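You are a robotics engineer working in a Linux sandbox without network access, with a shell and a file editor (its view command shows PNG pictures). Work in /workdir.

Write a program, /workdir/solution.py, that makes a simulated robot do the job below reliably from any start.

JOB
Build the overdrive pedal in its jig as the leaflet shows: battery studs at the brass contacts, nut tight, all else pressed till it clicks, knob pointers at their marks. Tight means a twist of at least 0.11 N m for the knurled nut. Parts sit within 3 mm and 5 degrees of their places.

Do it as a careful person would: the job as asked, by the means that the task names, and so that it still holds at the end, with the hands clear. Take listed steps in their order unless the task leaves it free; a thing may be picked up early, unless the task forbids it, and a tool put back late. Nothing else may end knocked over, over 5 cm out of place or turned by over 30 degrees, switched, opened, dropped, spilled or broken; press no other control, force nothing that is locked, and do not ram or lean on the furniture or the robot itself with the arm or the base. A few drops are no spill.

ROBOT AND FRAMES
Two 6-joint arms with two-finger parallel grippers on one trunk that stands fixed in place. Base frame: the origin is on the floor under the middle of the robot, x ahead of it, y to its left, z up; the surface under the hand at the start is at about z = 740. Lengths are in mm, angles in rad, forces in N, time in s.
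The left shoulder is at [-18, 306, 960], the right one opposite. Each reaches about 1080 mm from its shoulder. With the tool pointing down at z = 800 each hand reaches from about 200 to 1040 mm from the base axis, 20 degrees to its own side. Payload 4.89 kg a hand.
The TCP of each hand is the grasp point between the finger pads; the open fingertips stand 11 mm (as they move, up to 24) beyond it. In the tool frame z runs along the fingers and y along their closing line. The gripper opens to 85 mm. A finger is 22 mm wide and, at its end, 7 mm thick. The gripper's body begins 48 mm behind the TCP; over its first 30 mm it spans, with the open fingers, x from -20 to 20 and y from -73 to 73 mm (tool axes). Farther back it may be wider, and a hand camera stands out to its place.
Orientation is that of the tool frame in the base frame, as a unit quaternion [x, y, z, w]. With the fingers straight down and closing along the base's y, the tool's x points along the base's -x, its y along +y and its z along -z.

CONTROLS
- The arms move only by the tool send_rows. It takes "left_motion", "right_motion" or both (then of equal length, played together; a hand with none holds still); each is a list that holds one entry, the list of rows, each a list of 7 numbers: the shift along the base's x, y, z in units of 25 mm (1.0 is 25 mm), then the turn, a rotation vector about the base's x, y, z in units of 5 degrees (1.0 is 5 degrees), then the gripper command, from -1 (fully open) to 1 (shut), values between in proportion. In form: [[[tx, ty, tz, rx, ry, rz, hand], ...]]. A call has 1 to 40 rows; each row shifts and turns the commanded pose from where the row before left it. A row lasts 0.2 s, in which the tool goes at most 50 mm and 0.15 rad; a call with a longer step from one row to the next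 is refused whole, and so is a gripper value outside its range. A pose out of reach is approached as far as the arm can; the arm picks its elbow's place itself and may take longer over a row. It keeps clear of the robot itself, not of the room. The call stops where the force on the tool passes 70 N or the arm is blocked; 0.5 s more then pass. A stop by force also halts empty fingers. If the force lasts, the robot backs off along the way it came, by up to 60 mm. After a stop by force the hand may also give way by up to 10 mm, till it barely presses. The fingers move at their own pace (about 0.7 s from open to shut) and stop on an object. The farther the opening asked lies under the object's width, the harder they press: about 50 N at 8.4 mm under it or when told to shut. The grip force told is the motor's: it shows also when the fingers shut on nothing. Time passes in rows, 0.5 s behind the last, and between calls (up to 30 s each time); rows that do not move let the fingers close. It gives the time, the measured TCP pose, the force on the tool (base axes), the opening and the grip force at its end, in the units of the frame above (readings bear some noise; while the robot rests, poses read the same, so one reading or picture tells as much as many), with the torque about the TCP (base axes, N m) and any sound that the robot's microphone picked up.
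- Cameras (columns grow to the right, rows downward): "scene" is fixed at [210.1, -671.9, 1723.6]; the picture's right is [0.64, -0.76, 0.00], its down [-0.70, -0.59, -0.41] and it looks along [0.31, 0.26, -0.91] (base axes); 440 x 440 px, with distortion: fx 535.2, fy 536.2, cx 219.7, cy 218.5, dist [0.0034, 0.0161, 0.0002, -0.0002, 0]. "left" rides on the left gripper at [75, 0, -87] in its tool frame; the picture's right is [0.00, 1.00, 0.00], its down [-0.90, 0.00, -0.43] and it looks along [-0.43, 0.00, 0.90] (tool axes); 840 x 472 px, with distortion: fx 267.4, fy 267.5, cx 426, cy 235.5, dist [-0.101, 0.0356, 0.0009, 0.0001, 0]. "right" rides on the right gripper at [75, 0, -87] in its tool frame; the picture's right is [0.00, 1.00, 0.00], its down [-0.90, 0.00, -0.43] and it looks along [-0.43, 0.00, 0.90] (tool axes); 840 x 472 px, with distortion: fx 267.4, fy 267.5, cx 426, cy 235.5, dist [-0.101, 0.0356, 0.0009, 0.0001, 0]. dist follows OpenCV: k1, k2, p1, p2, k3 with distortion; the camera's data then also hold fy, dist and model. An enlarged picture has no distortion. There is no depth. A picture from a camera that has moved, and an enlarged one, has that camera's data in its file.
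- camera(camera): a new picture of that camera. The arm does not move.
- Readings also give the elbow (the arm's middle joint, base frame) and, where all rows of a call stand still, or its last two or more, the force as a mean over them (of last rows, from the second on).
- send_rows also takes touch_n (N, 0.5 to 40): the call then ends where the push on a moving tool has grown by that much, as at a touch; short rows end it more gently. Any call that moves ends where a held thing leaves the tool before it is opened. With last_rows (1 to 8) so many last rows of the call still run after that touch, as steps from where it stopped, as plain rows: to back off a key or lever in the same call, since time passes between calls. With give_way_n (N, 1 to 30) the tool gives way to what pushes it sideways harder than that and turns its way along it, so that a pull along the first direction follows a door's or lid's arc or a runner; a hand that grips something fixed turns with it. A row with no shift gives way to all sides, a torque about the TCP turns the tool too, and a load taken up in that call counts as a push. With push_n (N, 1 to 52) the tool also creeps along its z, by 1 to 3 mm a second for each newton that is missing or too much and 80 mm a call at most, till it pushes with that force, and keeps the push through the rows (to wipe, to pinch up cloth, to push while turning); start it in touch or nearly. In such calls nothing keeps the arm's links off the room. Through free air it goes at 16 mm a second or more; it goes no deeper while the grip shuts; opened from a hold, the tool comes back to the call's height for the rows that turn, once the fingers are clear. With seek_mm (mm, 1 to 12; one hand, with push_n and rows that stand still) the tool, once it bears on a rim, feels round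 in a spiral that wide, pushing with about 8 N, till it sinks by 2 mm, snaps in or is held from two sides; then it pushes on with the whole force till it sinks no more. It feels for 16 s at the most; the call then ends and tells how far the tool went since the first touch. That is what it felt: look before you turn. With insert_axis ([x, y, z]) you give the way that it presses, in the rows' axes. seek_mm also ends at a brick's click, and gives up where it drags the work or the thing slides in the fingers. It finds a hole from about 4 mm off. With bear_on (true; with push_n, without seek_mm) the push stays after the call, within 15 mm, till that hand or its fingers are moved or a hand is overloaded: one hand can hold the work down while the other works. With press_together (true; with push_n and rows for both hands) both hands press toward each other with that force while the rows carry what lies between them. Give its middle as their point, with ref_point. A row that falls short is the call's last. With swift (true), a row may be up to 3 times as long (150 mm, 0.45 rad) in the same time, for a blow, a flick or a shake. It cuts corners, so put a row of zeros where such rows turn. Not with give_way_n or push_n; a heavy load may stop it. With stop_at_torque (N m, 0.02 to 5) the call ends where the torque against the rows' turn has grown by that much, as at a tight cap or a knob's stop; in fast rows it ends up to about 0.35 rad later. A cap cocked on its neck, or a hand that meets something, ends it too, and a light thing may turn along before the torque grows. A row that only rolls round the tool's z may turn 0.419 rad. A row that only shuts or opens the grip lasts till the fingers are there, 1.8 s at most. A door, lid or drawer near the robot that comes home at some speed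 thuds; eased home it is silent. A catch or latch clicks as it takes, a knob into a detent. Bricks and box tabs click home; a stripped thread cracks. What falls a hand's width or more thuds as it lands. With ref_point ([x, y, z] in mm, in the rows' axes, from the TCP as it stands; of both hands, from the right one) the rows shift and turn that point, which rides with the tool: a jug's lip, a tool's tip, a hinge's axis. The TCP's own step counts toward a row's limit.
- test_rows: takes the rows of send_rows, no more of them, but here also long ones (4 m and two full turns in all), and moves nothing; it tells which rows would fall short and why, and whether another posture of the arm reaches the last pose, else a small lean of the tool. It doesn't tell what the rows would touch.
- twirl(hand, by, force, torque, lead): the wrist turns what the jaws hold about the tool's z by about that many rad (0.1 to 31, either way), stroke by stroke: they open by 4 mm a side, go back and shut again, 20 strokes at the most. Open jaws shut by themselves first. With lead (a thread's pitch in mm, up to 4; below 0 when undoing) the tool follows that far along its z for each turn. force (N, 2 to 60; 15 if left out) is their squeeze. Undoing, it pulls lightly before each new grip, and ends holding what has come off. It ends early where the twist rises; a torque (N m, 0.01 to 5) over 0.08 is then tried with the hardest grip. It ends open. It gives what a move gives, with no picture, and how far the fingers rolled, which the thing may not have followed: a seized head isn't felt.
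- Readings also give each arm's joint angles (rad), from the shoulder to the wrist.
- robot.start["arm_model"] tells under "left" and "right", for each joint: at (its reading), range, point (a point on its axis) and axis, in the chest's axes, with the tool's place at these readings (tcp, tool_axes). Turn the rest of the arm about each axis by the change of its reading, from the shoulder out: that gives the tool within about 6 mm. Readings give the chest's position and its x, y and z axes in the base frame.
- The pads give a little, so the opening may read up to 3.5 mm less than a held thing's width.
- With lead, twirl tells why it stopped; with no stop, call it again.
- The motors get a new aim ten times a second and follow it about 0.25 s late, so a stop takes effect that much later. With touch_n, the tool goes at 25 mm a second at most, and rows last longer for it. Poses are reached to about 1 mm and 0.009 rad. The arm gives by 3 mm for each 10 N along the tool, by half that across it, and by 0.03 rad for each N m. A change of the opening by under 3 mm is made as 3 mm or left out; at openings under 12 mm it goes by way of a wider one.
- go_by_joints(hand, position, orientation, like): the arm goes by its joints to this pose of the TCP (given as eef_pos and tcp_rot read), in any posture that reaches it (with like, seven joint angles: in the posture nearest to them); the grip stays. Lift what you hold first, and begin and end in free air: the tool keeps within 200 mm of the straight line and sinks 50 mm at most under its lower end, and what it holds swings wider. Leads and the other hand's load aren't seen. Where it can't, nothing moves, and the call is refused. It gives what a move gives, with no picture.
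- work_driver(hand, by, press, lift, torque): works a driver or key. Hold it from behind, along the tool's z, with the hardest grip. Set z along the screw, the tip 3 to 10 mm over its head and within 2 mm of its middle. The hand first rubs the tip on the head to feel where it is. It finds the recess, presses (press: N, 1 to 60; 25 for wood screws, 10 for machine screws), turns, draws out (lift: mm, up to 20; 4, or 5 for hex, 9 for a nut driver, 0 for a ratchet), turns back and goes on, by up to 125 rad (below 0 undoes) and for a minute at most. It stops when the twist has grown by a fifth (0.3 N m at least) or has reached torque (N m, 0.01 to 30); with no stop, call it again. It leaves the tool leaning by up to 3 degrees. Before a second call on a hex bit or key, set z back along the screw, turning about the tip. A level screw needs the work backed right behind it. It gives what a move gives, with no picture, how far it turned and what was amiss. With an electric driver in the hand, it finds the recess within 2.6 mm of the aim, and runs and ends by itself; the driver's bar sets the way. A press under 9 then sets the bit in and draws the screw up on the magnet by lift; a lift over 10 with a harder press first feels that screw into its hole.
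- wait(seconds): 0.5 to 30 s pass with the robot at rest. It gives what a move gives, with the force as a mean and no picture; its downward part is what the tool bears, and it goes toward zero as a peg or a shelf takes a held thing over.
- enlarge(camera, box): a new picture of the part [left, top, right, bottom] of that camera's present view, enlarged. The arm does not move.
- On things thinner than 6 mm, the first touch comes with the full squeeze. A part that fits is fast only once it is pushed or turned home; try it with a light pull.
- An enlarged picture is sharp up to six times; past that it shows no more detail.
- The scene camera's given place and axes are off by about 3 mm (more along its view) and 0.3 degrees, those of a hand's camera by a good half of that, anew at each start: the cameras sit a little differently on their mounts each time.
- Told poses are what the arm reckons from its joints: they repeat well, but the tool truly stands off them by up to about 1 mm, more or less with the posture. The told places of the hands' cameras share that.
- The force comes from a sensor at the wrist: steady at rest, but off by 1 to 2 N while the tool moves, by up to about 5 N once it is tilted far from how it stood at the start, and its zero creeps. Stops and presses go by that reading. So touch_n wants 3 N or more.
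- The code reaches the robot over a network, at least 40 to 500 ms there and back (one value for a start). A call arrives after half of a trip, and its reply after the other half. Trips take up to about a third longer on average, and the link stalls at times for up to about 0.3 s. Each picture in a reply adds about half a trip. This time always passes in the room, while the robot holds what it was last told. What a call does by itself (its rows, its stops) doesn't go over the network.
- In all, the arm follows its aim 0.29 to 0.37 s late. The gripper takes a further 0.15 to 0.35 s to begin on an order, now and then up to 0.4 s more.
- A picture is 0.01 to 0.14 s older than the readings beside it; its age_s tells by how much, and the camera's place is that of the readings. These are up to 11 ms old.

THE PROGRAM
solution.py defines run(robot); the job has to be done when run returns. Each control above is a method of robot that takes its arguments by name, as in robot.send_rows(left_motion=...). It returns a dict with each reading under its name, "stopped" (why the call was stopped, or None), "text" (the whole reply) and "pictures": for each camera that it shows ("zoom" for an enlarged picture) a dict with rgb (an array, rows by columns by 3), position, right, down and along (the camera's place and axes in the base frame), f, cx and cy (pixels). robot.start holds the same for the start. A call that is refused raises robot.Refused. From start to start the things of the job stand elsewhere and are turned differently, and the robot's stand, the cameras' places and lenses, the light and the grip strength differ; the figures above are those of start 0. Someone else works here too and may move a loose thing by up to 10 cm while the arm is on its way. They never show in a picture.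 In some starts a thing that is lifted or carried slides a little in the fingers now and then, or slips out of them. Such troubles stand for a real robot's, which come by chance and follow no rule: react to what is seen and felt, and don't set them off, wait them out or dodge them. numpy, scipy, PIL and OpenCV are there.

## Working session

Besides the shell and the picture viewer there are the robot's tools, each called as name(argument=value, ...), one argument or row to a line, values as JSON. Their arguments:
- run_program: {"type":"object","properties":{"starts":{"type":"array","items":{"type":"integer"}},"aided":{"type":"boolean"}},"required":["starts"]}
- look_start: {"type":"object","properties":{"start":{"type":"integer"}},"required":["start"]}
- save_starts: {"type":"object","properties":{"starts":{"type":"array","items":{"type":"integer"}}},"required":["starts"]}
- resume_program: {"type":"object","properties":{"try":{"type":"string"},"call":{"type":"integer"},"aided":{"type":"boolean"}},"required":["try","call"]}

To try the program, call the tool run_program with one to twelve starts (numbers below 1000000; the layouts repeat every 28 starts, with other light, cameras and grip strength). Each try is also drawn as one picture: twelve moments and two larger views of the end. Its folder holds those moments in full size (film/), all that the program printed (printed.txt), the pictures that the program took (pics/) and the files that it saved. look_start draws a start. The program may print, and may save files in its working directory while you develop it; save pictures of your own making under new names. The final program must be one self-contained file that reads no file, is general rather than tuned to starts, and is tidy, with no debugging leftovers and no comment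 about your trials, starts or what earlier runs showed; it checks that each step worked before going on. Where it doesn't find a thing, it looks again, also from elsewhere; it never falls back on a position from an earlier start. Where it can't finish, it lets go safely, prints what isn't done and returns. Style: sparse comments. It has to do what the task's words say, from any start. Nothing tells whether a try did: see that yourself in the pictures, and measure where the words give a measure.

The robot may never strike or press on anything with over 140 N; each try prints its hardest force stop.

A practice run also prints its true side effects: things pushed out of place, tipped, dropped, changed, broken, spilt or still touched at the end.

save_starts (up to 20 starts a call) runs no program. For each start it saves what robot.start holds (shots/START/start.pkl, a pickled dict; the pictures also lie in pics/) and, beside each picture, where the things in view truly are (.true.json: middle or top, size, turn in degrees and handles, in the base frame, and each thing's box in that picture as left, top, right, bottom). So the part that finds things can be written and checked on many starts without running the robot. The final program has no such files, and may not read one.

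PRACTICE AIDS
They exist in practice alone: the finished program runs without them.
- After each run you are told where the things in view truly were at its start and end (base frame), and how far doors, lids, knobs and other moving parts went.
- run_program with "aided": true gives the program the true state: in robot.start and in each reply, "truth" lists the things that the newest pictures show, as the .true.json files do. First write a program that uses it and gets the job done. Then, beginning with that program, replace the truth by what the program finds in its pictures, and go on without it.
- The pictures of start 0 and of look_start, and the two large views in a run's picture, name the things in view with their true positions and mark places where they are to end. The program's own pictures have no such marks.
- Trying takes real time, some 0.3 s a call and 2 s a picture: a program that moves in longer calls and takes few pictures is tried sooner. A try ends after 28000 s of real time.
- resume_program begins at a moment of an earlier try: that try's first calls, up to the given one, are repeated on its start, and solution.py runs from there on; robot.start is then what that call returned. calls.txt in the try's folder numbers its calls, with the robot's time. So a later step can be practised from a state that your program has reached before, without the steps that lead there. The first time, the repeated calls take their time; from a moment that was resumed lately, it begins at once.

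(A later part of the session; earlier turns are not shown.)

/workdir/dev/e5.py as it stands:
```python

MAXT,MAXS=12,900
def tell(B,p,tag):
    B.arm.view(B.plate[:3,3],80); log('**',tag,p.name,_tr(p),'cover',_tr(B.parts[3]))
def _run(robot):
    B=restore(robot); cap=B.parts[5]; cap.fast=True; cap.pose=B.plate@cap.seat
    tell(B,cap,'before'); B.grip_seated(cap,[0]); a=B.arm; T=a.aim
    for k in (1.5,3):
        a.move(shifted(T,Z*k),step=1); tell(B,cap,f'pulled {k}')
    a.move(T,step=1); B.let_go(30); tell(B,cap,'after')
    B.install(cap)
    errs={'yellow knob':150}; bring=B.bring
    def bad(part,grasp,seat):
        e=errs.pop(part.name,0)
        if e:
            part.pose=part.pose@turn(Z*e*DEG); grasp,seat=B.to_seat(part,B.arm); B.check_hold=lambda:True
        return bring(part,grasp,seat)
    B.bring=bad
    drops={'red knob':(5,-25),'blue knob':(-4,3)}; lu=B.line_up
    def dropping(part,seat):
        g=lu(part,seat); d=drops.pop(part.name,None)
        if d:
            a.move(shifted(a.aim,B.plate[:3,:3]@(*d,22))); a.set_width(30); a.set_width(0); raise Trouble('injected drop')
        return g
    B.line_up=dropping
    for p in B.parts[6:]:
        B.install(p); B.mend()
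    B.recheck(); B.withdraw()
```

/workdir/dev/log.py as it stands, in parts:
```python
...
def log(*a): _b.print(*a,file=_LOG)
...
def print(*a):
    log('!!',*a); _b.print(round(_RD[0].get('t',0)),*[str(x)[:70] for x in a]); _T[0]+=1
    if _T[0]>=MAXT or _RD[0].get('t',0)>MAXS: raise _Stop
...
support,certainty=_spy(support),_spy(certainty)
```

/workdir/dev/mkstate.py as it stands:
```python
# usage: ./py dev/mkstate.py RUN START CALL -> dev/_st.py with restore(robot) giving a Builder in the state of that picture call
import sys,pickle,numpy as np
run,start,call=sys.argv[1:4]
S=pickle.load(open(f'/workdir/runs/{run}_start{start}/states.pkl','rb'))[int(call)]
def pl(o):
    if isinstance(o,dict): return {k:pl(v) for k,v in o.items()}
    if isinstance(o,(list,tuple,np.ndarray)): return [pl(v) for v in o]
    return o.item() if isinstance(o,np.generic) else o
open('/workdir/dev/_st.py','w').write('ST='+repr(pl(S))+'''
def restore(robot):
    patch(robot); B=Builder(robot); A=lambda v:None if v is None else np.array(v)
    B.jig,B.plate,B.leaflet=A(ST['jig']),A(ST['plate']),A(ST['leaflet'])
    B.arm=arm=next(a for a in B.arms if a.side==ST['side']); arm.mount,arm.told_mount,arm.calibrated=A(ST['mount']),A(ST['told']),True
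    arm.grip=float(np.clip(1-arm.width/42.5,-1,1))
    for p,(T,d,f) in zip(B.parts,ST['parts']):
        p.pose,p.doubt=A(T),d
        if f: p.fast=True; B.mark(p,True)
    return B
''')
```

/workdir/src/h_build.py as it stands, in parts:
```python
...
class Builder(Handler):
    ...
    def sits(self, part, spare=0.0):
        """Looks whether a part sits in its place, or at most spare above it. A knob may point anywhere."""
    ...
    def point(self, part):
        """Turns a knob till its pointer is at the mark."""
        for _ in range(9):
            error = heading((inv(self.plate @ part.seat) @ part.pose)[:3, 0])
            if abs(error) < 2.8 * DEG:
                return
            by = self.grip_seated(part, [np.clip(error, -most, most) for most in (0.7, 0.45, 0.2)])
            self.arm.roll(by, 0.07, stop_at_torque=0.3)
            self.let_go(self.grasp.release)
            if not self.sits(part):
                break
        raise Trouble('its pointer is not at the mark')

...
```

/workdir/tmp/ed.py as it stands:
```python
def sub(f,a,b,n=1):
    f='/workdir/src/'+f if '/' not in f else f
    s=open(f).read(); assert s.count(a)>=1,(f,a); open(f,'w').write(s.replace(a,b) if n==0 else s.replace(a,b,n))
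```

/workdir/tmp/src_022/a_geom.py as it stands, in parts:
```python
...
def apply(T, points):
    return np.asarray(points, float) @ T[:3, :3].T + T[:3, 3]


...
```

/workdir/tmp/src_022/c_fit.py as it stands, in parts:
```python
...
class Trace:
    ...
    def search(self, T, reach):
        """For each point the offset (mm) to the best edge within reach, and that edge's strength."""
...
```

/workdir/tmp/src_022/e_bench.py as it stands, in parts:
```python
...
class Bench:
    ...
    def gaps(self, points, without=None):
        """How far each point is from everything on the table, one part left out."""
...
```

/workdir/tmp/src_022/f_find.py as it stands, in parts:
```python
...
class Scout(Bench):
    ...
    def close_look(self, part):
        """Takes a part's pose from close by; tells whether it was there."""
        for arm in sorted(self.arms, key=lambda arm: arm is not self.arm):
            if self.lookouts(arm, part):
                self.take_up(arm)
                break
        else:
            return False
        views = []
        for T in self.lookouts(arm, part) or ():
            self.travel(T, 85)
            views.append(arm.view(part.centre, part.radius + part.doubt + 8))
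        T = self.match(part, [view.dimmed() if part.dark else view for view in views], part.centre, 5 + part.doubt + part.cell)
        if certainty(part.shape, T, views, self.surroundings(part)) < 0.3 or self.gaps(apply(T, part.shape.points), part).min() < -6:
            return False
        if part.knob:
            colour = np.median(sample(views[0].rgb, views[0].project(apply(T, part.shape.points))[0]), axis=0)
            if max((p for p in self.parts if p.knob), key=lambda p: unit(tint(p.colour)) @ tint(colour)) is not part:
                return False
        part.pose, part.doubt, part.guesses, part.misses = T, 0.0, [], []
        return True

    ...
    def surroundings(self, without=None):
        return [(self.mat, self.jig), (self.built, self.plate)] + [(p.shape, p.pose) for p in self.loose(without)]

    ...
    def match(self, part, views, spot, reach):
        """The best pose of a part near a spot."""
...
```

```bash
cd /workdir
python3 - <<'E'
import glob,re,collections
D=collections.defaultdict(list); G=collections.defaultdict(list); S=collections.defaultdict(list)
for f in sorted(glob.glob('runs/02[245]_start*/log.txt')):
    name=None
    for l in open(f):
        m=re.match(r'> (close_look|grip|sits) (.*)',l)
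        if m: name=m.group(2).split()[-1]
        m=re.search(r'certainty in close_look: ([\d.]+)',l)
        if m: c=float(m.group(1))
        if l.startswith('< close_look'): D[name].append((c,'True' in l.split('[')[0]))
        m=re.search(r'support in grip: ([\d.]+)',l)
        if m: G[name].append(float(m.group(1)))
        m=re.search(r'support in sits: ([\d.]+)',l)
        if m: S[name].append(float(m.group(1)))
for k,v in D.items(): print(k,'accepted min',sorted(c for c,t in v if t)[:4],'rejected',sorted(c for c,t in v if not t),'| grip',sorted(G[k])[:3],'| sits',sorted(S[k])[:3])
E
grep -h 'support in sight_plate' runs/022_start*/log.txt | awk '{print $4}' | sort | head -5 | tr '\n' ' '; grep -h 'support in find_jig' runs/022_start*/log.txt | awk '{print $4}' | sort | head -3; tail -n 12 runs/025_start77/log.txt | cut -c1-200
```

```text
board accepted min [0.41, 0.42, 0.44, 0.45] rejected [] | grip [0.45, 0.49, 0.49] | sits [0.49, 0.5, 0.51]
chip accepted min [0.39, 0.42, 0.48, 0.5] rejected [] | grip [0.47, 0.51, 0.55] | sits [0.41, 0.41, 0.42]
battery accepted min [0.48, 0.49, 0.49, 0.5] rejected [0.19] | grip [0.58, 0.59, 0.6] | sits [0.6, 0.62, 0.62]
cover accepted min [0.53, 0.54, 0.62, 0.63] rejected [] | grip [0.61, 0.61, 0.66] | sits [0.57, 0.58, 0.61]
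nut accepted min [0.57, 0.59, 0.6, 0.61] rejected [] | grip [0.62, 0.68, 0.71] | sits [0.68, 0.68, 0.69]
cap accepted min [0.5, 0.57, 0.57, 0.57] rejected [] | grip [0.67, 0.68, 0.69] | sits [0.67, 0.69, 0.69]
knob accepted min [0.46, 0.48, 0.49, 0.49] rejected [0.13, 0.27, 0.3] | grip [0.56, 0.58, 0.6] | sits [0.55, 0.56, 0.56]
0.39 0.40 0.40 0.40 0.41 0.48
0.49
0.50
   #220 t714.1 r enlarge  {'camera': 'right', 'box': [534, 155, 608, 228]}
   #221 t716.1 r send_rows 6  [763.5, -343.5, 843.9] lean 0 q6 0.44 F [0.4, -0.2, -0.9] M -0.01 w 85.3 
   #222 t716.1 r enlarge  {'camera': 'right', 'box': [242, 157, 315, 230]}
      certainty in close_look: 0.70 at [ 692.05 -418.32  766.28] yaw -89.8 tilt 180.0
< close_look cpu 1.6 True [691.9, -418.3, 758.2] yaw -89.8 tilt 180.0 TRUE [692.0, -419.0, 759.0] yaw -84.0 tilt 180
> to_seat blue knob
< to_seat cpu 0.0 None
> to_seat blue knob
< to_seat cpu 0.0 None
> to_mat blue knob
< to_mat cpu 4.4 -11.9 right w 16.3 open 22.8 tool [ -1.59  -9.54 -13.95] yaw -99.4 tilt 12.0 pick lean 12 -> [ 500.48 -425.49  763.28] yaw -53.1 tilt 106.3
> to_mat blue knob
```

```bash
cd /workdir && export OMP_NUM_THREADS=1 && python3 - <<'E'
exec(open('tmp/ed.py').read())
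sub('f_find.py',"""        if certainty(part.shape, T, views, self.surroundings(part)) < 0.3 or self.gaps(apply(T, part.shape.points), part).min() < -6:
            return False
""","""        if (certainty(part.shape, T, views, self.surroundings(part)) < (0.37 if part.round else 0.3)
                or self.gaps(apply(T, part.shape.points), part).min() < -6):
            return False
""")
sub('h_build.py',"""        if not self.sits(part):
            part.fast &= part.name""","""        if not self.sits(part, 1.5 if part.press else 0):
            part.fast &= part.name""")
sub('h_build.py',"""            if not self.sits(part):
                break""","""            if not self.sits(part, 1.5):
                break""")
E
python3 build.py dev/log.py && ./py dev/flow.py 1 2>&1 | tail -n 3
```

```text
544 the pedal is built
layout 1 cpu 23
```

run_program(
  starts=[82,83,84,86,87,88,89,90,92,93,95,96],
  aided=true,
)

```text
start 82: the program ran to its end; ended at 212 s after 137 calls; force stops 0; side effects: none; picture: runs/026_start82/film.png
truly, at the start (base frame, mm): block battery middle [522.0, 126.0, 759.0], turned -135.0 degrees; circuit board middle [497.0, 11.0, 770.0], turned 81.0 degrees; amplifier chip middle [750.0, 16.0, 755.0], turned 39.0 degrees; pedal cover middle [818.0, -125.0, 765.0], turned -30.0 degrees; knurled nut middle [827.0, -246.0, 755.0], turned -94.0 degrees; foot switch cap middle [956.0, -328.0, 751.0], turned 113.0 degrees; red knob middle [873.0, -204.0, 759.0], turned 40.0 degrees; yellow knob middle [985.0, -264.0, 759.0], turned 169.0 degrees; blue knob middle [999.0, -110.0, 748.0], turned -13.0 degrees; yellow kids t-shirt middle [591.0, 417.0, 767.0], its own corners (two of the hem, then the upper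 outer ends) [[531.0, 379.0, 741.0], [559.0, 541.0, 747.0], [663.0, 452.0, 742.0], [599.0, 406.0, 741.0]], the middle of its top edge [654.0, 441.0, 746.0], 20% lying open; pedal leaflet middle [945.0, 156.0, 873.0], turned -36.0 degrees; pedal kit board middle [754.0, -53.0, 749.0], turned -45.0 degrees; pedal base plate middle [769.0, -39.0, 760.0], turned -45.0 degrees
truly, at the end (base frame, mm): block battery middle [522.0, 126.0, 759.0], turned -135.0 degrees; circuit board middle [792.0, -56.0, 783.0], turned -47.0 degrees; amplifier chip middle [750.0, 16.0, 755.0], turned 39.0 degrees; pedal cover middle [818.0, -125.0, 765.0], turned -30.0 degrees; knurled nut middle [827.0, -246.0, 755.0], turned -94.0 degrees; foot switch cap middle [956.0, -328.0, 751.0], turned 114.0 degrees; red knob middle [873.0, -204.0, 759.0], turned 40.0 degrees; yellow knob middle [985.0, -264.0, 759.0], turned 169.0 degrees; blue knob middle [999.0, -110.0, 748.0], turned -13.0 degrees; pedal base plate middle [769.0, -39.0, 760.0], turned -45.0 degrees; pedal kit board middle [754.0, -53.0, 749.0], turned -45.0 degrees
62 board: it has slipped in the fingers
192 stopping: the board was not found
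212 not done: board, chip, battery, cover, nut, cap, red knob, blue knob,

start 83: the program ran to its end; ended at 747 s after 451 calls; force stops 0; side effects: none; picture: runs/026_start83/film.png
truly, at the start (base frame, mm): block battery middle [533.0, -207.0, 759.0], turned 118.0 degrees; circuit board middle [367.0, -249.0, 771.0], turned 136.0 degrees; amplifier chip middle [423.0, -384.0, 755.0], turned 87.0 degrees; pedal cover middle [454.0, -570.0, 765.0], turned 82.0 degrees; knurled nut middle [417.0, -671.0, 755.0], turned -26.0 degrees; foot switch cap middle [635.0, -770.0, 746.0], turned 0.0 degrees; red knob middle [482.0, -700.0, 759.0], turned -73.0 degrees; yellow knob middle [540.0, -812.0, 748.0], turned 135.0 degrees; blue knob middle [642.0, -650.0, 748.0], turned -123.0 degrees; yellow kids t-shirt middle [712.0, -23.0, 767.0], its own corners (two of the hem, then the upper outer ends) [[643.0, -7.0, 741.0], [778.0, 87.0, 747.0], [788.0, -49.0, 742.0], [710.0, -36.0, 741.0]], the middle of its top edge [774.0, -51.0, 746.0], 20% lying open; pedal leaflet middle [768.0, -388.0, 873.0], turned -84.0 degrees
truly, at the end (base frame, mm): block battery middle [472.0, -471.0, 764.0], turned -90.0 degrees; circuit board middle [530.0, -471.0, 785.0], turned -90.0 degrees; amplifier chip middle [517.0, -471.0, 773.0], turned 90.0 degrees; pedal cover middle [516.0, -471.0, 770.0], turned -90.0 degrees; knurled nut middle [498.0, -471.0, 789.0], turned -5.0 degrees; foot switch cap middle [498.0, -471.0, 804.0], turned 6.0 degrees; red knob middle [562.0, -456.0, 794.0], turned -90.0 degrees; yellow knob middle [536.0, -471.0, 794.0], turned -90.0 degrees; blue knob middle [562.0, -486.0, 794.0], turned -91.0 degrees; pedal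 leaflet middle [768.0, -388.0, 873.0], turned -84.0 degrees; pedal base plate middle [516.0, -471.0, 760.0], turned -90.0 degrees; pedal kit board middle [496.0, -471.0, 749.0], turned -90.0 degrees
553 blue knob: no clear way was found
747 the pedal is built

start 84: the program ran to its end; ended at 717 s after 425 calls; force stops 0; side effects: none; picture: runs/026_start84/film.png
truly, at the start (base frame, mm): block battery middle [463.0, -104.0, 759.0], turned -81.0 degrees; circuit board middle [387.0, -255.0, 772.0], turned -102.0 degrees; amplifier chip middle [387.0, -319.0, 755.0], turned -177.0 degrees; pedal cover middle [391.0, -409.0, 765.0], turned -165.0 degrees; knurled nut middle [469.0, -572.0, 755.0], turned -180.0 degrees; foot switch cap middle [597.0, -733.0, 757.0], turned 104.0 degrees; red knob middle [566.0, -641.0, 759.0], turned 105.0 degrees; yellow knob middle [533.0, -724.0, 759.0], turned -20.0 degrees; blue knob middle [643.0, -629.0, 748.0], turned 94.0 degrees; yellow kids t-shirt middle [712.0, 27.0, 767.0], its own corners (two of the hem, then the upper outer ends) [[643.0, 43.0, 741.0], [778.0, 137.0, 747.0], [788.0, 1.0, 742.0], [710.0, 14.0, 741.0]], the middle of its top edge [774.0, -1.0, 746.0], 20% lying open
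truly, at the end (base frame, mm): block battery middle [473.0, -421.0, 764.0], turned -90.0 degrees; circuit board middle [531.0, -421.0, 785.0], turned -90.0 degrees; amplifier chip middle [518.0, -421.0, 773.0], turned 89.0 degrees; pedal cover middle [517.0, -421.0, 770.0], turned -91.0 degrees; knurled nut middle [499.0, -421.0, 789.0], turned -162.0 degrees; foot switch cap middle [499.0, -421.0, 804.0], turned 122.0 degrees; red knob middle [563.0, -406.0, 794.0], turned -89.0 degrees; yellow knob middle [537.0, -421.0, 794.0], turned -91.0 degrees; blue knob middle [563.0, -436.0, 794.0], turned -91.0 degrees; pedal leaflet middle [784.0, -488.0, 873.0], turned -95.0 degrees; pedal base plate middle [517.0, -421.0, 760.0], turned -90.0 degrees; pedal kit board middle [497.0, -421.0, 749.0], turned -90.0 degrees
553 blue knob: a move ended early: None
717 the pedal is built

start 86: the program ran to its end; ended at 594 s after 369 calls; force stops 0; side effects: none; picture: runs/026_start86/film.png
truly, at the start (base frame, mm): block battery middle [467.0, -225.0, 759.0], turned 95.0 degrees; circuit board middle [543.0, -288.0, 779.0], turned 143.0 degrees; amplifier chip middle [548.0, -372.0, 755.0], turned -163.0 degrees; pedal cover middle [411.0, -467.0, 763.0], turned -164.0 degrees; knurled nut middle [429.0, -646.0, 755.0], turned -170.0 degrees; foot switch cap middle [634.0, -723.0, 757.0], turned -39.0 degrees; red knob middle [503.0, -522.0, 759.0], turned -65.0 degrees; yellow knob middle [556.0, -691.0, 759.0], turned -130.0 degrees; blue knob middle [578.0, -544.0, 759.0], turned -161.0 degrees; pedal base plate middle [566.0, -421.0, 760.0], turned -90.0 degrees; pedal kit board middle [546.0, -421.0, 749.0], turned -90.0 degrees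; yellow kids t-shirt middle [762.0, 27.0, 767.0], its own corners (two of the hem, then the upper outer ends) [[693.0, 43.0, 741.0], [828.0, 137.0, 747.0], [838.0, 1.0, 742.0], [760.0, 14.0, 741.0]], the middle of its top edge [824.0, -1.0, 746.0], 20% lying open
truly, at the end (base frame, mm): block battery middle [523.0, -421.0, 764.0], turned -90.0 degrees; circuit board middle [581.0, -421.0, 785.0], turned -90.0 degrees; amplifier chip middle [568.0, -421.0, 773.0], turned -90.0 degrees; pedal cover middle [567.0, -421.0, 770.0], turned -90.0 degrees; knurled nut middle [549.0, -421.0, 789.0], turned -145.0 degrees; foot switch cap middle [549.0, -421.0, 804.0], turned -20.0 degrees; red knob middle [613.0, -406.0, 794.0], turned -90.0 degrees; yellow knob middle [587.0, -421.0, 794.0], turned -89.0 degrees; blue knob middle [613.0, -436.0, 794.0], turned -91.0 degrees; pedal base plate middle [567.0, -421.0, 760.0], turned -90.0 degrees; pedal leaflet middle [849.0, -377.0, 873.0], turned -72.0 degrees; pedal kit board middle [546.0, -421.0, 749.0], turned -90.0 degrees
594 the pedal is built

start 87: the program ran to its end; ended at 613 s after 402 calls; force stops 0; side effects: none; picture: runs/026_start87/film.png
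truly, at the start (base frame, mm): block battery middle [509.0, -133.0, 759.0], turned 28.0 degrees; circuit board middle [362.0, -219.0, 770.0], turned -97.0 degrees; amplifier chip middle [574.0, -512.0, 755.0], turned 23.0 degrees; pedal cover middle [384.0, -445.0, 765.0], turned -17.0 degrees; knurled nut middle [392.0, -565.0, 755.0], turned -70.0 degrees; foot switch cap middle [476.0, -765.0, 746.0], turned -87.0 degrees; red knob middle [468.0, -606.0, 759.0], turned 123.0 degrees; yellow knob middle [469.0, -703.0, 759.0], turned 35.0 degrees; blue knob middle [524.0, -558.0, 759.0], turned -140.0 degrees; yellow kids t-shirt middle [712.0, 27.0, 767.0], its own corners (two of the hem, then the upper outer ends) [[643.0, 43.0, 741.0], [778.0, 137.0, 747.0], [788.0, 1.0, 742.0], [710.0, 14.0, 741.0]], the middle of its top edge [774.0, -1.0, 746.0], 20% lying open; pedal base plate middle [516.0, -421.0, 760.0], turned -90.0 degrees; pedal kit board middle [496.0, -421.0, 749.0], turned -90.0 degrees; pedal leaflet middle [791.0, -548.0, 873.0], turned -103.0 degrees
truly, at the end (base frame, mm): block battery middle [473.0, -422.0, 764.0], turned -89.0 degrees; circuit board middle [531.0, -421.0, 785.0], turned -90.0 degrees; amplifier chip middle [518.0, -421.0, 773.0], turned 90.0 degrees; pedal cover middle [517.0, -421.0, 770.0], turned -90.0 degrees; knurled nut middle [499.0, -421.0, 789.0], turned -49.0 degrees; foot switch cap middle [499.0, -421.0, 804.0], turned -128.0 degrees; red knob middle [563.0, -406.0, 794.0], turned -89.0 degrees; yellow knob middle [537.0, -421.0, 794.0], turned -90.0 degrees; blue knob middle [563.0, -436.0, 794.0], turned -90.0 degrees; pedal base plate middle [517.0, -421.0, 760.0], turned -90.0 degrees; pedal kit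 board middle [496.0, -421.0, 749.0], turned -90.0 degrees; pedal leaflet middle [791.0, -548.0, 873.0], turned -103.0 degrees
401 cap: it is no longer where it was seen
613 the pedal is built

start 88: the program ran to its end; ended at 790 s after 461 calls; force stops 0; side effects: none; picture: runs/026_start88/film.png
truly, at the start (base frame, mm): block battery middle [508.0, 136.0, 759.0], turned -70.0 degrees; circuit board middle [697.0, 101.0, 778.0], turned -7.0 degrees; amplifier chip middle [683.0, -213.0, 744.0], turned -52.0 degrees; pedal cover middle [864.0, -120.0, 765.0], turned -49.0 degrees; knurled nut middle [761.0, -184.0, 755.0], turned -136.0 degrees; foot switch cap middle [998.0, -234.0, 757.0], turned -104.0 degrees; red knob middle [909.0, -219.0, 759.0], turned -88.0 degrees; yellow knob middle [956.0, -222.0, 759.0], turned 163.0 degrees; blue knob middle [1000.0, -70.0, 748.0], turned 141.0 degrees; yellow kids t-shirt middle [591.0, 417.0, 767.0], its own corners (two of the hem, then the upper outer ends) [[531.0, 379.0, 741.0], [559.0, 541.0, 747.0], [663.0, 452.0, 742.0], [599.0, 406.0, 741.0]], the middle of its top edge [654.0, 441.0, 746.0], 20% lying open; pedal leaflet middle [947.0, 169.0, 873.0], turned -39.0 degrees; pedal kit board middle [754.0, -53.0, 749.0], turned -45.0 degrees; pedal base plate middle [769.0, -39.0, 760.0], turned -45.0 degrees
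truly, at the end (base frame, mm): block battery middle [738.0, -69.0, 764.0], turned -46.0 degrees; circuit board middle [779.0, -29.0, 785.0], turned -45.0 degrees; amplifier chip middle [770.0, -38.0, 773.0], turned -45.0 degrees; pedal cover middle [769.0, -39.0, 770.0], turned -46.0 degrees; knurled nut middle [757.0, -51.0, 789.0], turned -136.0 degrees; foot switch cap middle [757.0, -51.0, 804.0], turned -100.0 degrees; red knob middle [791.0, 4.0, 794.0], turned -46.0 degrees; yellow knob middle [783.0, -25.0, 794.0], turned -45.0 degrees; blue knob middle [812.0, -17.0, 794.0], turned -45.0 degrees; pedal base plate middle [769.0, -39.0, 760.0], turned -46.0 degrees; pedal kit board middle [755.0, -53.0, 749.0], turned -45.0 degrees; pedal leaflet middle [947.0, 169.0, 873.0], turned -39.0 degrees
790 the pedal is built

start 89: the program ran to its end; ended at 817 s after 467 calls; force stops 0; side effects: none; picture: runs/026_start89/film.png
truly, at the start (base frame, mm): block battery middle [453.0, -137.0, 757.0], turned -107.0 degrees; circuit board middle [381.0, -226.0, 772.0], turned 28.0 degrees; amplifier chip middle [452.0, -662.0, 755.0], turned 45.0 degrees; pedal cover middle [597.0, -616.0, 765.0], turned 146.0 degrees; knurled nut middle [368.0, -662.0, 752.0], turned 24.0 degrees; foot switch cap middle [445.0, -771.0, 757.0], turned 8.0 degrees; red knob middle [486.0, -624.0, 759.0], turned 83.0 degrees; yellow knob middle [494.0, -723.0, 759.0], turned 47.0 degrees; blue knob middle [512.0, -584.0, 759.0], turned -132.0 degrees; yellow kids t-shirt middle [712.0, -23.0, 767.0], its own corners (two of the hem, then the upper outer ends) [[643.0, -7.0, 741.0], [778.0, 87.0, 747.0], [788.0, -49.0, 742.0], [710.0, -36.0,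 741.0]], the middle of its top edge [774.0, -51.0, 746.0], 20% lying open
truly, at the end (base frame, mm): block battery middle [473.0, -471.0, 764.0], turned -90.0 degrees; circuit board middle [531.0, -470.0, 785.0], turned -90.0 degrees; amplifier chip middle [518.0, -470.0, 773.0], turned 90.0 degrees; pedal cover middle [517.0, -470.0, 770.0], turned -90.0 degrees; knurled nut middle [499.0, -470.0, 789.0], turned 22.0 degrees; foot switch cap middle [499.0, -470.0, 804.0], turned 29.0 degrees; red knob middle [563.0, -455.0, 794.0], turned -90.0 degrees; yellow knob middle [537.0, -470.0, 794.0], turned -91.0 degrees; blue knob middle [563.0, -485.0, 794.0], turned -90.0 degrees; pedal base plate middle [517.0, -470.0, 760.0], turned -90.0 degrees; pedal leaflet middle [819.0, -496.0, 873.0], turned -76.0 degrees; pedal kit board middle [496.0, -471.0, 749.0], turned -90.0 degrees
687 yellow knob: it has slipped in the fingers
817 the pedal is built

start 90: the program ran to its end; ended at 583 s after 379 calls; force stops 0; side effects: none; picture: runs/026_start90/film.png
truly, at the start (base frame, mm): block battery middle [573.0, -249.0, 759.0], turned 28.0 degrees; circuit board middle [468.0, -273.0, 772.0], turned -12.0 degrees; amplifier chip middle [365.0, -330.0, 744.0], turned -86.0 degrees; pedal cover middle [526.0, -546.0, 765.0], turned -94.0 degrees; knurled nut middle [415.0, -562.0, 755.0], turned 140.0 degrees; foot switch cap middle [519.0, -760.0, 750.0], turned -165.0 degrees; red knob middle [506.0, -631.0, 759.0], turned -62.0 degrees; yellow knob middle [575.0, -690.0, 759.0], turned -12.0 degrees; blue knob middle [592.0, -604.0, 759.0], turned -21.0 degrees; pedal kit board middle [496.0, -421.0, 749.0], turned -90.0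 degrees; pedal base plate middle [516.0, -421.0, 760.0], turned -90.0 degrees; yellow kids t-shirt middle [712.0, 27.0, 767.0], its own corners (two of the hem, then the upper outer ends) [[643.0, 43.0, 741.0], [778.0, 137.0, 747.0], [788.0, 1.0, 742.0], [710.0, 14.0, 741.0]], the middle of its top edge [774.0, -1.0, 746.0], 20% lying open
truly, at the end (base frame, mm): block battery middle [474.0, -420.0, 764.0], turned -90.0 degrees; circuit board middle [531.0, -421.0, 785.0], turned -90.0 degrees; amplifier chip middle [518.0, -421.0, 773.0], turned -90.0 degrees; pedal cover middle [517.0, -421.0, 770.0], turned -90.0 degrees; knurled nut middle [499.0, -421.0, 789.0], turned 163.0 degrees; foot switch cap middle [499.0, -421.0, 804.0], turned -164.0 degrees; red knob middle [563.0, -406.0, 794.0], turned -89.0 degrees; yellow knob middle [537.0, -421.0, 794.0], turned -90.0 degrees; blue knob middle [563.0, -436.0, 794.0], turned -90.0 degrees; pedal leaflet middle [799.0, -423.0, 873.0], turned -99.0 degrees; pedal base plate middle [517.0, -421.0, 760.0], turned -90.0 degrees; pedal kit board middle [496.0, -421.0, 749.0], turned -90.0 degrees
582 the pedal is built

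start 92: the program ran to its end; ended at 737 s after 409 calls; force stops 0; side effects: none; picture: runs/026_start92/film.png
truly, at the start (base frame, mm): block battery middle [534.0, -264.0, 759.0], turned 81.0 degrees; circuit board middle [475.0, -393.0, 777.0], turned -154.0 degrees; amplifier chip middle [455.0, -570.0, 755.0], turned 155.0 degrees; pedal cover middle [535.0, -646.0, 765.0], turned -98.0 degrees; knurled nut middle [415.0, -675.0, 755.0], turned -33.0 degrees; foot switch cap middle [463.0, -879.0, 746.0], turned -128.0 degrees; red knob middle [547.0, -717.0, 759.0], turned 94.0 degrees; yellow knob middle [519.0, -834.0, 759.0], turned -53.0 degrees; blue knob middle [599.0, -758.0, 759.0], turned -112.0 degrees; yellow kids t-shirt middle [712.0, -73.0, 767.0], its own corners (two of the hem, then the upper outer ends) [[643.0, -57.0, 741.0], [778.0, 37.0, 747.0], [789.0, -99.0, 742.0], [710.0, -86.0, 741.0]], the middle of its top edge [774.0, -101.0, 746.0], 20% lying open
truly, at the end (base frame, mm): block battery middle [473.0, -521.0, 764.0], turned -90.0 degrees; circuit board middle [531.0, -521.0, 785.0], turned -90.0 degrees; amplifier chip middle [518.0, -521.0, 773.0], turned 90.0 degrees; pedal cover middle [517.0, -521.0, 770.0], turned -90.0 degrees; knurled nut middle [499.0, -521.0, 789.0], turned -18.0 degrees; foot switch cap middle [499.0, -521.0, 804.0], turned 85.0 degrees; red knob middle [563.0, -506.0, 794.0], turned -89.0 degrees; yellow knob middle [537.0, -521.0, 794.0], turned -90.0 degrees; blue knob middle [562.0, -536.0, 794.0], turned -90.0 degrees; pedal leaflet middle [791.0, -494.0, 873.0], turned -76.0 degrees; pedal base plate middle [517.0, -521.0, 760.0], turned -90.0 degrees;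 pedal kit board middle [496.0, -521.0, 749.0], turned -90.0 degrees
736 the pedal is built

start 93: the program ran to its end; ended at 802 s after 469 calls; force stops 0; side effects: none; picture: runs/026_start93/film.png
truly, at the start (base frame, mm): block battery middle [422.0, -210.0, 759.0], turned 123.0 degrees; circuit board middle [369.0, -287.0, 772.0], turned -76.0 degrees; amplifier chip middle [503.0, -423.0, 755.0], turned -80.0 degrees; pedal cover middle [430.0, -628.0, 765.0], turned 77.0 degrees; knurled nut middle [346.0, -750.0, 744.0], turned -81.0 degrees; foot switch cap middle [578.0, -864.0, 746.0], turned 117.0 degrees; red knob middle [536.0, -656.0, 759.0], turned -128.0 degrees; yellow knob middle [550.0, -797.0, 759.0], turned 80.0 degrees; blue knob middle [584.0, -638.0, 759.0], turned 36.0 degrees; yellow kids t-shirt middle [712.0, -73.0, 767.0], its own corners (two of the hem, then the upper outer ends) [[643.0, -57.0, 741.0], [778.0, 37.0, 747.0], [789.0, -99.0, 742.0], [710.0, -86.0, 741.0]], the middle of its top edge [774.0, -101.0, 746.0], 20% lying open
truly, at the end (base frame, mm): block battery middle [473.0, -522.0, 764.0], turned -90.0 degrees; circuit board middle [532.0, -522.0, 785.0], turned -90.0 degrees; amplifier chip middle [519.0, -522.0, 773.0], turned -90.0 degrees; pedal cover middle [517.0, -522.0, 770.0], turned -90.0 degrees; knurled nut middle [500.0, -522.0, 789.0], turned 46.0 degrees; foot switch cap middle [500.0, -522.0, 804.0], turned 114.0 degrees; red knob middle [563.0, -507.0, 794.0], turned -91.0 degrees; yellow knob middle [537.0, -522.0, 794.0], turned -90.0 degrees; blue knob middle [563.0, -537.0, 794.0], turned -91.0 degrees; pedal leaflet middle [772.0, -441.0, 873.0], turned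 -81.0 degrees; pedal base plate middle [517.0, -522.0, 760.0], turned -90.0 degrees; pedal kit board middle [497.0, -521.0, 749.0], turned -90.0 degrees
802 the pedal is built

start 95: the program ran to its end; ended at 738 s after 450 calls; force stops 0; side effects: none; picture: runs/026_start95/film.png
truly, at the start (base frame, mm): block battery middle [568.0, 293.0, 759.0], turned -95.0 degrees; circuit board middle [510.0, 149.0, 771.0], turned -81.0 degrees; amplifier chip middle [620.0, 78.0, 755.0], turned 9.0 degrees; pedal cover middle [882.0, 57.0, 765.0], turned 50.0 degrees; knurled nut middle [867.0, -72.0, 755.0], turned 40.0 degrees; foot switch cap middle [839.0, -206.0, 746.0], turned -151.0 degrees; red knob middle [845.0, 11.0, 759.0], turned 26.0 degrees; yellow knob middle [937.0, -107.0, 759.0], turned -172.0 degrees; blue knob middle [977.0, -28.0, 759.0], turned 19.0 degrees; yellow kids t-shirt middle [591.0, 558.0, 767.0], its own corners (two of the hem, then the upper outer ends) [[531.0, 520.0, 741.0], [559.0, 682.0, 747.0], [663.0, 593.0, 742.0], [599.0, 547.0, 741.0]], the middle of its top edge [654.0, 582.0, 746.0], 20% lying open; pedal base plate middle [769.0, 103.0, 760.0], turned -45.0 degrees; pedal leaflet middle [1010.0, 264.0, 873.0], turned -38.0 degrees; pedal kit board middle [754.0, 88.0, 749.0], turned -45.0 degrees
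truly, at the end (base frame, mm): block battery middle [737.0, 72.0, 764.0], turned -45.0 degrees; circuit board middle [779.0, 113.0, 785.0], turned -45.0 degrees; amplifier chip middle [769.0, 104.0, 773.0], turned -46.0 degrees; pedal cover middle [768.0, 103.0, 770.0], turned -45.0 degrees; knurled nut middle [756.0, 91.0, 789.0], turned 44.0 degrees; foot switch cap middle [756.0, 91.0, 804.0], turned -150.0 degrees; red knob middle [791.0, 146.0, 794.0], turned -45.0 degrees; yellow knob middle [783.0, 117.0, 794.0], turned -46.0 degrees; blue knob middle [812.0, 125.0, 794.0], turned -44.0 degrees; pedal base plate middle [768.0, 103.0, 760.0], turned -45.0 degrees; pedal leaflet middle [1010.0, 264.0, 873.0], turned -38.0 degrees; pedal kit board middle [755.0, 88.0, 749.0], turned -45.0 degrees
738 the pedal is built

start 96: the program ran to its end; ended at 828 s after 459 calls; force stops 0; side effects: none; picture: runs/026_start96/film.png
truly, at the start (base frame, mm): block battery middle [359.0, 290.0, 759.0], turned 42.0 degrees; circuit board middle [336.0, 193.0, 772.0], turned 85.0 degrees; amplifier chip middle [308.0, 12.0, 744.0], turned -179.0 degrees; pedal cover middle [580.0, -106.0, 762.0], turned -2.0 degrees; knurled nut middle [309.0, -175.0, 752.0], turned -87.0 degrees; foot switch cap middle [585.0, -295.0, 746.0], turned 162.0 degrees; red knob middle [413.0, -231.0, 759.0], turned 163.0 degrees; yellow knob middle [465.0, -324.0, 759.0], turned -117.0 degrees; blue knob middle [505.0, -257.0, 759.0], turned 53.0 degrees; pedal leaflet middle [736.0, -24.0, 873.0], turned -94.0 degrees; yellow kids t-shirt middle [662.0, 427.0, 767.0], its own corners (two of the hem, then the upper outer ends) [[593.0, 443.0, 741.0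], [728.0, 537.0, 747.0], [738.0, 401.0, 742.0], [660.0, 414.0, 741.0]], the middle of its top edge [724.0, 399.0, 746.0], 20% lying open; pedal base plate middle [466.0, -21.0, 760.0], turned -90.0 degrees; pedal kit board middle [446.0, -21.0, 749.0], turned -90.0 degrees
truly, at the end (base frame, mm): block battery middle [424.0, -19.0, 764.0], turned -90.0 degrees; circuit board middle [481.0, -20.0, 785.0], turned -90.0 degrees; amplifier chip middle [468.0, -20.0, 773.0], turned 90.0 degrees; pedal cover middle [467.0, -20.0, 770.0], turned -90.0 degrees; knurled nut middle [449.0, -20.0, 789.0], turned 14.0 degrees; foot switch cap middle [449.0, -20.0, 804.0], turned 161.0 degrees; red knob middle [513.0, -5.0, 794.0], turned -89.0 degrees; yellow knob middle [487.0, -20.0, 794.0], turned -91.0 degrees; blue knob middle [513.0, -35.0, 794.0], turned -92.0 degrees; pedal leaflet middle [736.0, -24.0, 873.0], turned -94.0 degrees; pedal base plate middle [467.0, -20.0, 760.0], turned -90.0 degrees; pedal kit board middle [446.0, -20.0, 749.0], turned -90.0 degrees
828 the pedal is built
```

```bash
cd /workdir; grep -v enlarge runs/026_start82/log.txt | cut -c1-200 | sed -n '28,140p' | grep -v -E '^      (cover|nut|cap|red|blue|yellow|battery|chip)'
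```

```text
      certainty in close_look: 0.49 at [514.9, 11.05, 750.16] yaw 80.7 tilt 11.9
< close_look cpu 1.7 True [497.9, 10.2, 770.7] yaw 80.7 tilt 11.9 TRUE [497.0, 11.0, 770.0] yaw 81.0 tilt 12
> to_seat board
< to_seat cpu 0.6 right w 18 open 28.5 tool [0.0, -17.5, 32.76] yaw 90.0 tilt 180.0 pick lean 12
> grip board
   #28 t49.0 r send_rows 9  [525.6, -5.1, 842.0] lean 12 q6 0.67 F [-0.2, 0.0, -0.6] M 0.02 w 28.8 
   #29 t50.1 r send_rows 2  [525.6, -5.1, 828.7] lean 12 q6 0.67 F [-0.2, -0.2, -0.5] M 0.03 w 28.8 
      support in grip: 0.51 at [515.05, 11.04, 750.14] yaw 80.6 tilt 11.9
   #31 t53.0 r send_rows 10 {'touch_n': 7} [526.8, 2.6, 784.4] lean 12 q6 0.68 F [-0.4, 0.0, -0.1] M 0.03 w 28.8 
   #32 t53.9 r send_rows 1  [527.9, 2.9, 784.7] lean 12 q6 0.67 F [-0.1, -0.4, 0.1] M 0.03 w 28.8 
   #33 t55.4 r send_rows 1  [527.8, 2.9, 784.7] lean 12 q6 0.67 F [-0.3, -0.2, -0.2] M 0.03 w 18.0 
< grip cpu 0.1 [17.88, 0.06, 33.21] yaw 90.3 tilt 179.9
   #34 t56.9 r send_rows 4 {'touch_n': 12} [527.3, 0.4, 803.9] lean 12 q6 0.67 F [-0.1, -0.2, -0.7] M -0.00 w 18.3 
> lower board
   #35 t58.2 r send_rows 3  [527.2, -0.1, 863.2] lean 12 q6 0.67 F [0.2, -0.4, -1.6] M 0.00 w 8.4 
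   #36 t62.5 r send_rows 18  [802.7, -97.7, 854.2] lean 0 q6 2.59 F [-0.7, -0.5, -0.9] M 0.01 w 8.4 
> check_hold
      support in check_hold: 0.13 at [816.19, -84.52, 821.21] yaw -44.5 tilt 0.2
      support in check_hold: 0.21 at [812.77, -87.47, 817.87] yaw -46.4 tilt 9.5
< check_hold cpu 0.2 False [13.73, -0.39, 36.56] yaw 91.9 tilt 170.5 centre [824.9 -75.6 837.5] TRUE [823.0, -78.0, 821.0] yaw -47.0 tilt 1
!! board: it has slipped in the fingers
> free_hand
   #38 t64.4 r send_rows 1  [802.6, -97.4, 854.4] lean 0 q6 2.59 F [-0.7, -0.9, -0.4] M 0.01 w 27.3 
   #39 t66.9 r send_rows 9 {'touch_n': 12} [802.8, -97.2, 899.4] lean 0 q6 2.59 F [0.3, -0.7, -1.0] M -0.01 w 27.3 
< free_hand cpu 0.0 
> refit_jig
   #40 t72.9 r send_rows 26  [702.5, -104.4, 1080.2] lean 10 q6 -0.54 F [0.2, -0.4, -0.6] M 0.01 w 85.2 
> calibrate
   #47 t76.1 r send_rows 7  [791.1, -121.0, 844.4] lean 0 q6 -1.09 F [-0.3, -0.3, -0.1] M 0.01 w 85.2 
   #49 t78.2 r send_rows 6  [797.6, -8.3, 884.4] lean 0 q6 -0.44 F [-0.4, -0.5, -0.2] M 0.02 w 85.2 
   #51 t81.1 r send_rows 10  [715.0, -24.4, 843.9] lean 0 q6 0.63 F [0.5, -0.2, 0.0] M 0.02 w 85.2 
< calibrate cpu 0.6 [768.82, -38.98, 750.93] yaw -44.9 tilt 0.0 mount [-3.71 -0.67  0.98]
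< refit_jig cpu 1.2 [768.93, -39.16, 750.83] yaw -44.9 tilt 0.2
> close_look board
   #53 t83.5 r send_rows 6  [819.3, 28.0, 902.5] lean 0 q6 0.12 F [0.1, -0.1, 0.2] M -0.00 w 85.2 
   #55 t85.5 r send_rows 6  [872.4, -165.8, 903.5] lean 0 q6 -0.12 F [-0.2, 0.0, -0.1] M 0.00 w 85.2 
      certainty in close_look: 0.08 at [827.95, -60.7, 754.64] yaw -155.3 tilt 11.6
< close_look cpu 1.7 False [824.9, -75.6, 779.1] yaw -46.5 tilt 9.6 TRUE [792.0, -56.0, 783.0] yaw -47.0 tilt 52
   #57 t89.9 r send_rows 10  [588.2, 8.4, 1077.6] lean 10 q6 -0.32 F [-0.1, 0.1, -0.6] M 0.01 w 85.2 
   #64 t93.2 r send_rows 9  [816.0, -217.5, 1078.4] lean 10 q6 -0.73 F [-0.2, -0.3, -0.3] M 0.01 w 85.2 
> locate
< locate cpu 15.6 leaflet [947.05, 157.01, 739.22] yaw -35.8 tilt 0.2
      board None TRUE [792.0, -56.0, 783.0] yaw -47.0 tilt 52
> close_look board
   #71 t111.5 r send_rows 6  [863.8, -82.4, 912.6] lean 0 q6 -0.55 F [0.2, 0.0, -0.1] M 0.03 w 85.2 
   #73 t113.6 r send_rows 6  [722.6, 57.7, 913.9] lean 0 q6 -0.33 F [0.1, -0.4, 0.0] M 0.00 w 85.2 
      certainty in close_look: 0.12 at [787.35, -70.47, 763.52] yaw -46.7 tilt 10.2
< close_look cpu 1.8 False [778.8, -28.9, 789.2] yaw -44.9 tilt 0.0 TRUE [792.0, -56.0, 783.0] yaw -47.0 tilt 52
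> close_look board
   #75 t116.7 r send_rows 3  [744.1, 80.0, 930.1] lean 12 q6 -0.33 F [0.5, -0.2, -1.0] M 0.02 w 85.2 
   #77 t118.8 r send_rows 6  [886.9, -61.4, 930.3] lean 12 q6 -0.55 F [-0.2, -0.1, 0.1] M 0.02 w 85.2 
      certainty in close_look: 0.13 at [816.35, -17.18, 737.87] yaw -164.8 tilt 18.2
< close_look cpu 1.8 False [810.6, 2.9, 789.2] yaw -44.9 tilt 0.0 TRUE [792.0, -56.0, 783.0] yaw -47.0 tilt 52
> close_look board
   #79 t122.5 r send_rows 6  [793.6, -150.6, 912.9] lean 0 q6 -0.08 F [0.1, -0.2, -0.1] M -0.00 w 85.2 
   #81 t124.8 r send_rows 6  [741.5, 42.8, 913.0] lean 0 q6 0.17 F [-0.1, -0.6, 0.3] M 0.01 w 85.2 
      certainty in close_look: 0.10 at [764.99, -94.17, 743.21] yaw -64.0 tilt 13.4
< close_look cpu 1.7 False [747.0, -60.8, 789.2] yaw -44.9 tilt 0.0 TRUE [792.0, -56.0, 783.0] yaw -47.0 tilt 52
   #83 t128.5 r send_rows 7  [638.1, 156.9, 1078.0] lean 10 q6 -0.17 F [0.0, 0.2, -0.4] M 0.00 w 85.2 
   #90 t132.6 r send_rows 12  [893.1, -238.4, 1079.4] lean 10 q6 -0.76 F [-0.5, -0.1, 0.0] M 0.01 w 85.2 
> locate
< locate cpu 13.2 leaflet [947.05, 157.01, 739.22] yaw -35.8 tilt 0.2
      board None TRUE [792.0, -56.0, 783.0] yaw -47.0 tilt 52
   #97 t148.9 r send_rows 8  [743.9, 24.1, 1078.7] lean 10 q6 -0.39 F [0.2, -0.3, -0.2] M 0.01 w 85.2 
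   #104 t151.8 r send_rows 7  [688.4, -203.5, 1079.2] lean 10 q6 -0.70 F [-0.1, -0.1, 0.0] M 0.01 w 85.2 
> locate
< locate cpu 12.9 leaflet [947.05, 157.01, 739.22] yaw -35.8 tilt 0.2
      board None TRUE [792.0, -56.0, 783.0] yaw -47.0 tilt 52
> close_look board
   #111 t167.7 r send_rows 8  [863.9, -83.0, 912.6] lean 0 q6 -0.54 F [-0.1, -0.2, 0.1] M -0.01 w 85.2 
   #113 t170.0 r send_rows 6  [723.5, 57.7, 913.3] lean 0 q6 -0.32 F [-0.3, -0.1, -0.3] M 0.02 w 85.2 
      certainty in close_look: 0.15 at [787.9, -70.16, 761.62] yaw -48.4 tilt 17.8
< close_look cpu 2.1 False [778.8, -28.9, 789.2] yaw -44.9 tilt 0.0 TRUE [792.0, -56.0, 783.0] yaw -47.0 tilt 52
> close_look board
   #115 t173.4 r send_rows 3  [744.5, 80.1, 930.5] lean 12 q6 -0.33 F [-0.1, -0.4, -1.0] M 0.01 w 85.2 
   #117 t175.6 r send_rows 6  [887.2, -61.4, 930.1] lean 12 q6 -0.55 F [-0.3, -0.1, -0.6] M 0.00 w 85.2 
      certainty in close_look: 0.12 at [816.52, -17.03, 737.99] yaw -165.3 tilt 18.0
< close_look cpu 1.8 False [810.6, 2.9, 789.2] yaw -44.9 tilt 0.0 TRUE [792.0, -56.0, 783.0] yaw -47.0 tilt 52
> close_look board
   #119 t180.8 r send_rows 14  [801.0, 24.1, 913.2] lean 0 q6 -1.98 F [0.5, -0.3, 0.4] M 0.01 w 85.2 
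   #121 t182.9 r send_rows 6  [659.8, -117.2, 913.0] lean 0 q6 -2.09 F [-0.3, -0.3, 0.0] M 0.01 w 85.2 
      certainty in close_look: 0.09 at [750.15, -88.4, 748.26] yaw 41.9 tilt 15.4
< close_look cpu 1.8 False [747.0, -60.8, 789.2] yaw -44.9 tilt 0.0 TRUE [792.0, -56.0, 783.0] yaw -47.0 tilt 52
   #123 t188.2 r send_rows 14  [588.7, 9.2, 1078.7] lean 10 q6 -0.31 F [0.2, -0.3, -0.2] M 0.01 w 85.2 
   #130 t191.5 r send_rows 9  [814.7, -218.1, 1077.7] lean 10 q6 -0.72 F [0.5, -0.4, 0.2] M 0.01 w 85.2 
> locate
< locate cpu 16.5 leaflet [947.05, 157.01, 739.22] yaw -35.8 tilt 0.2
      board None TRUE [792.0, -56.0, 783.0] yaw -47.0 tilt 52
```

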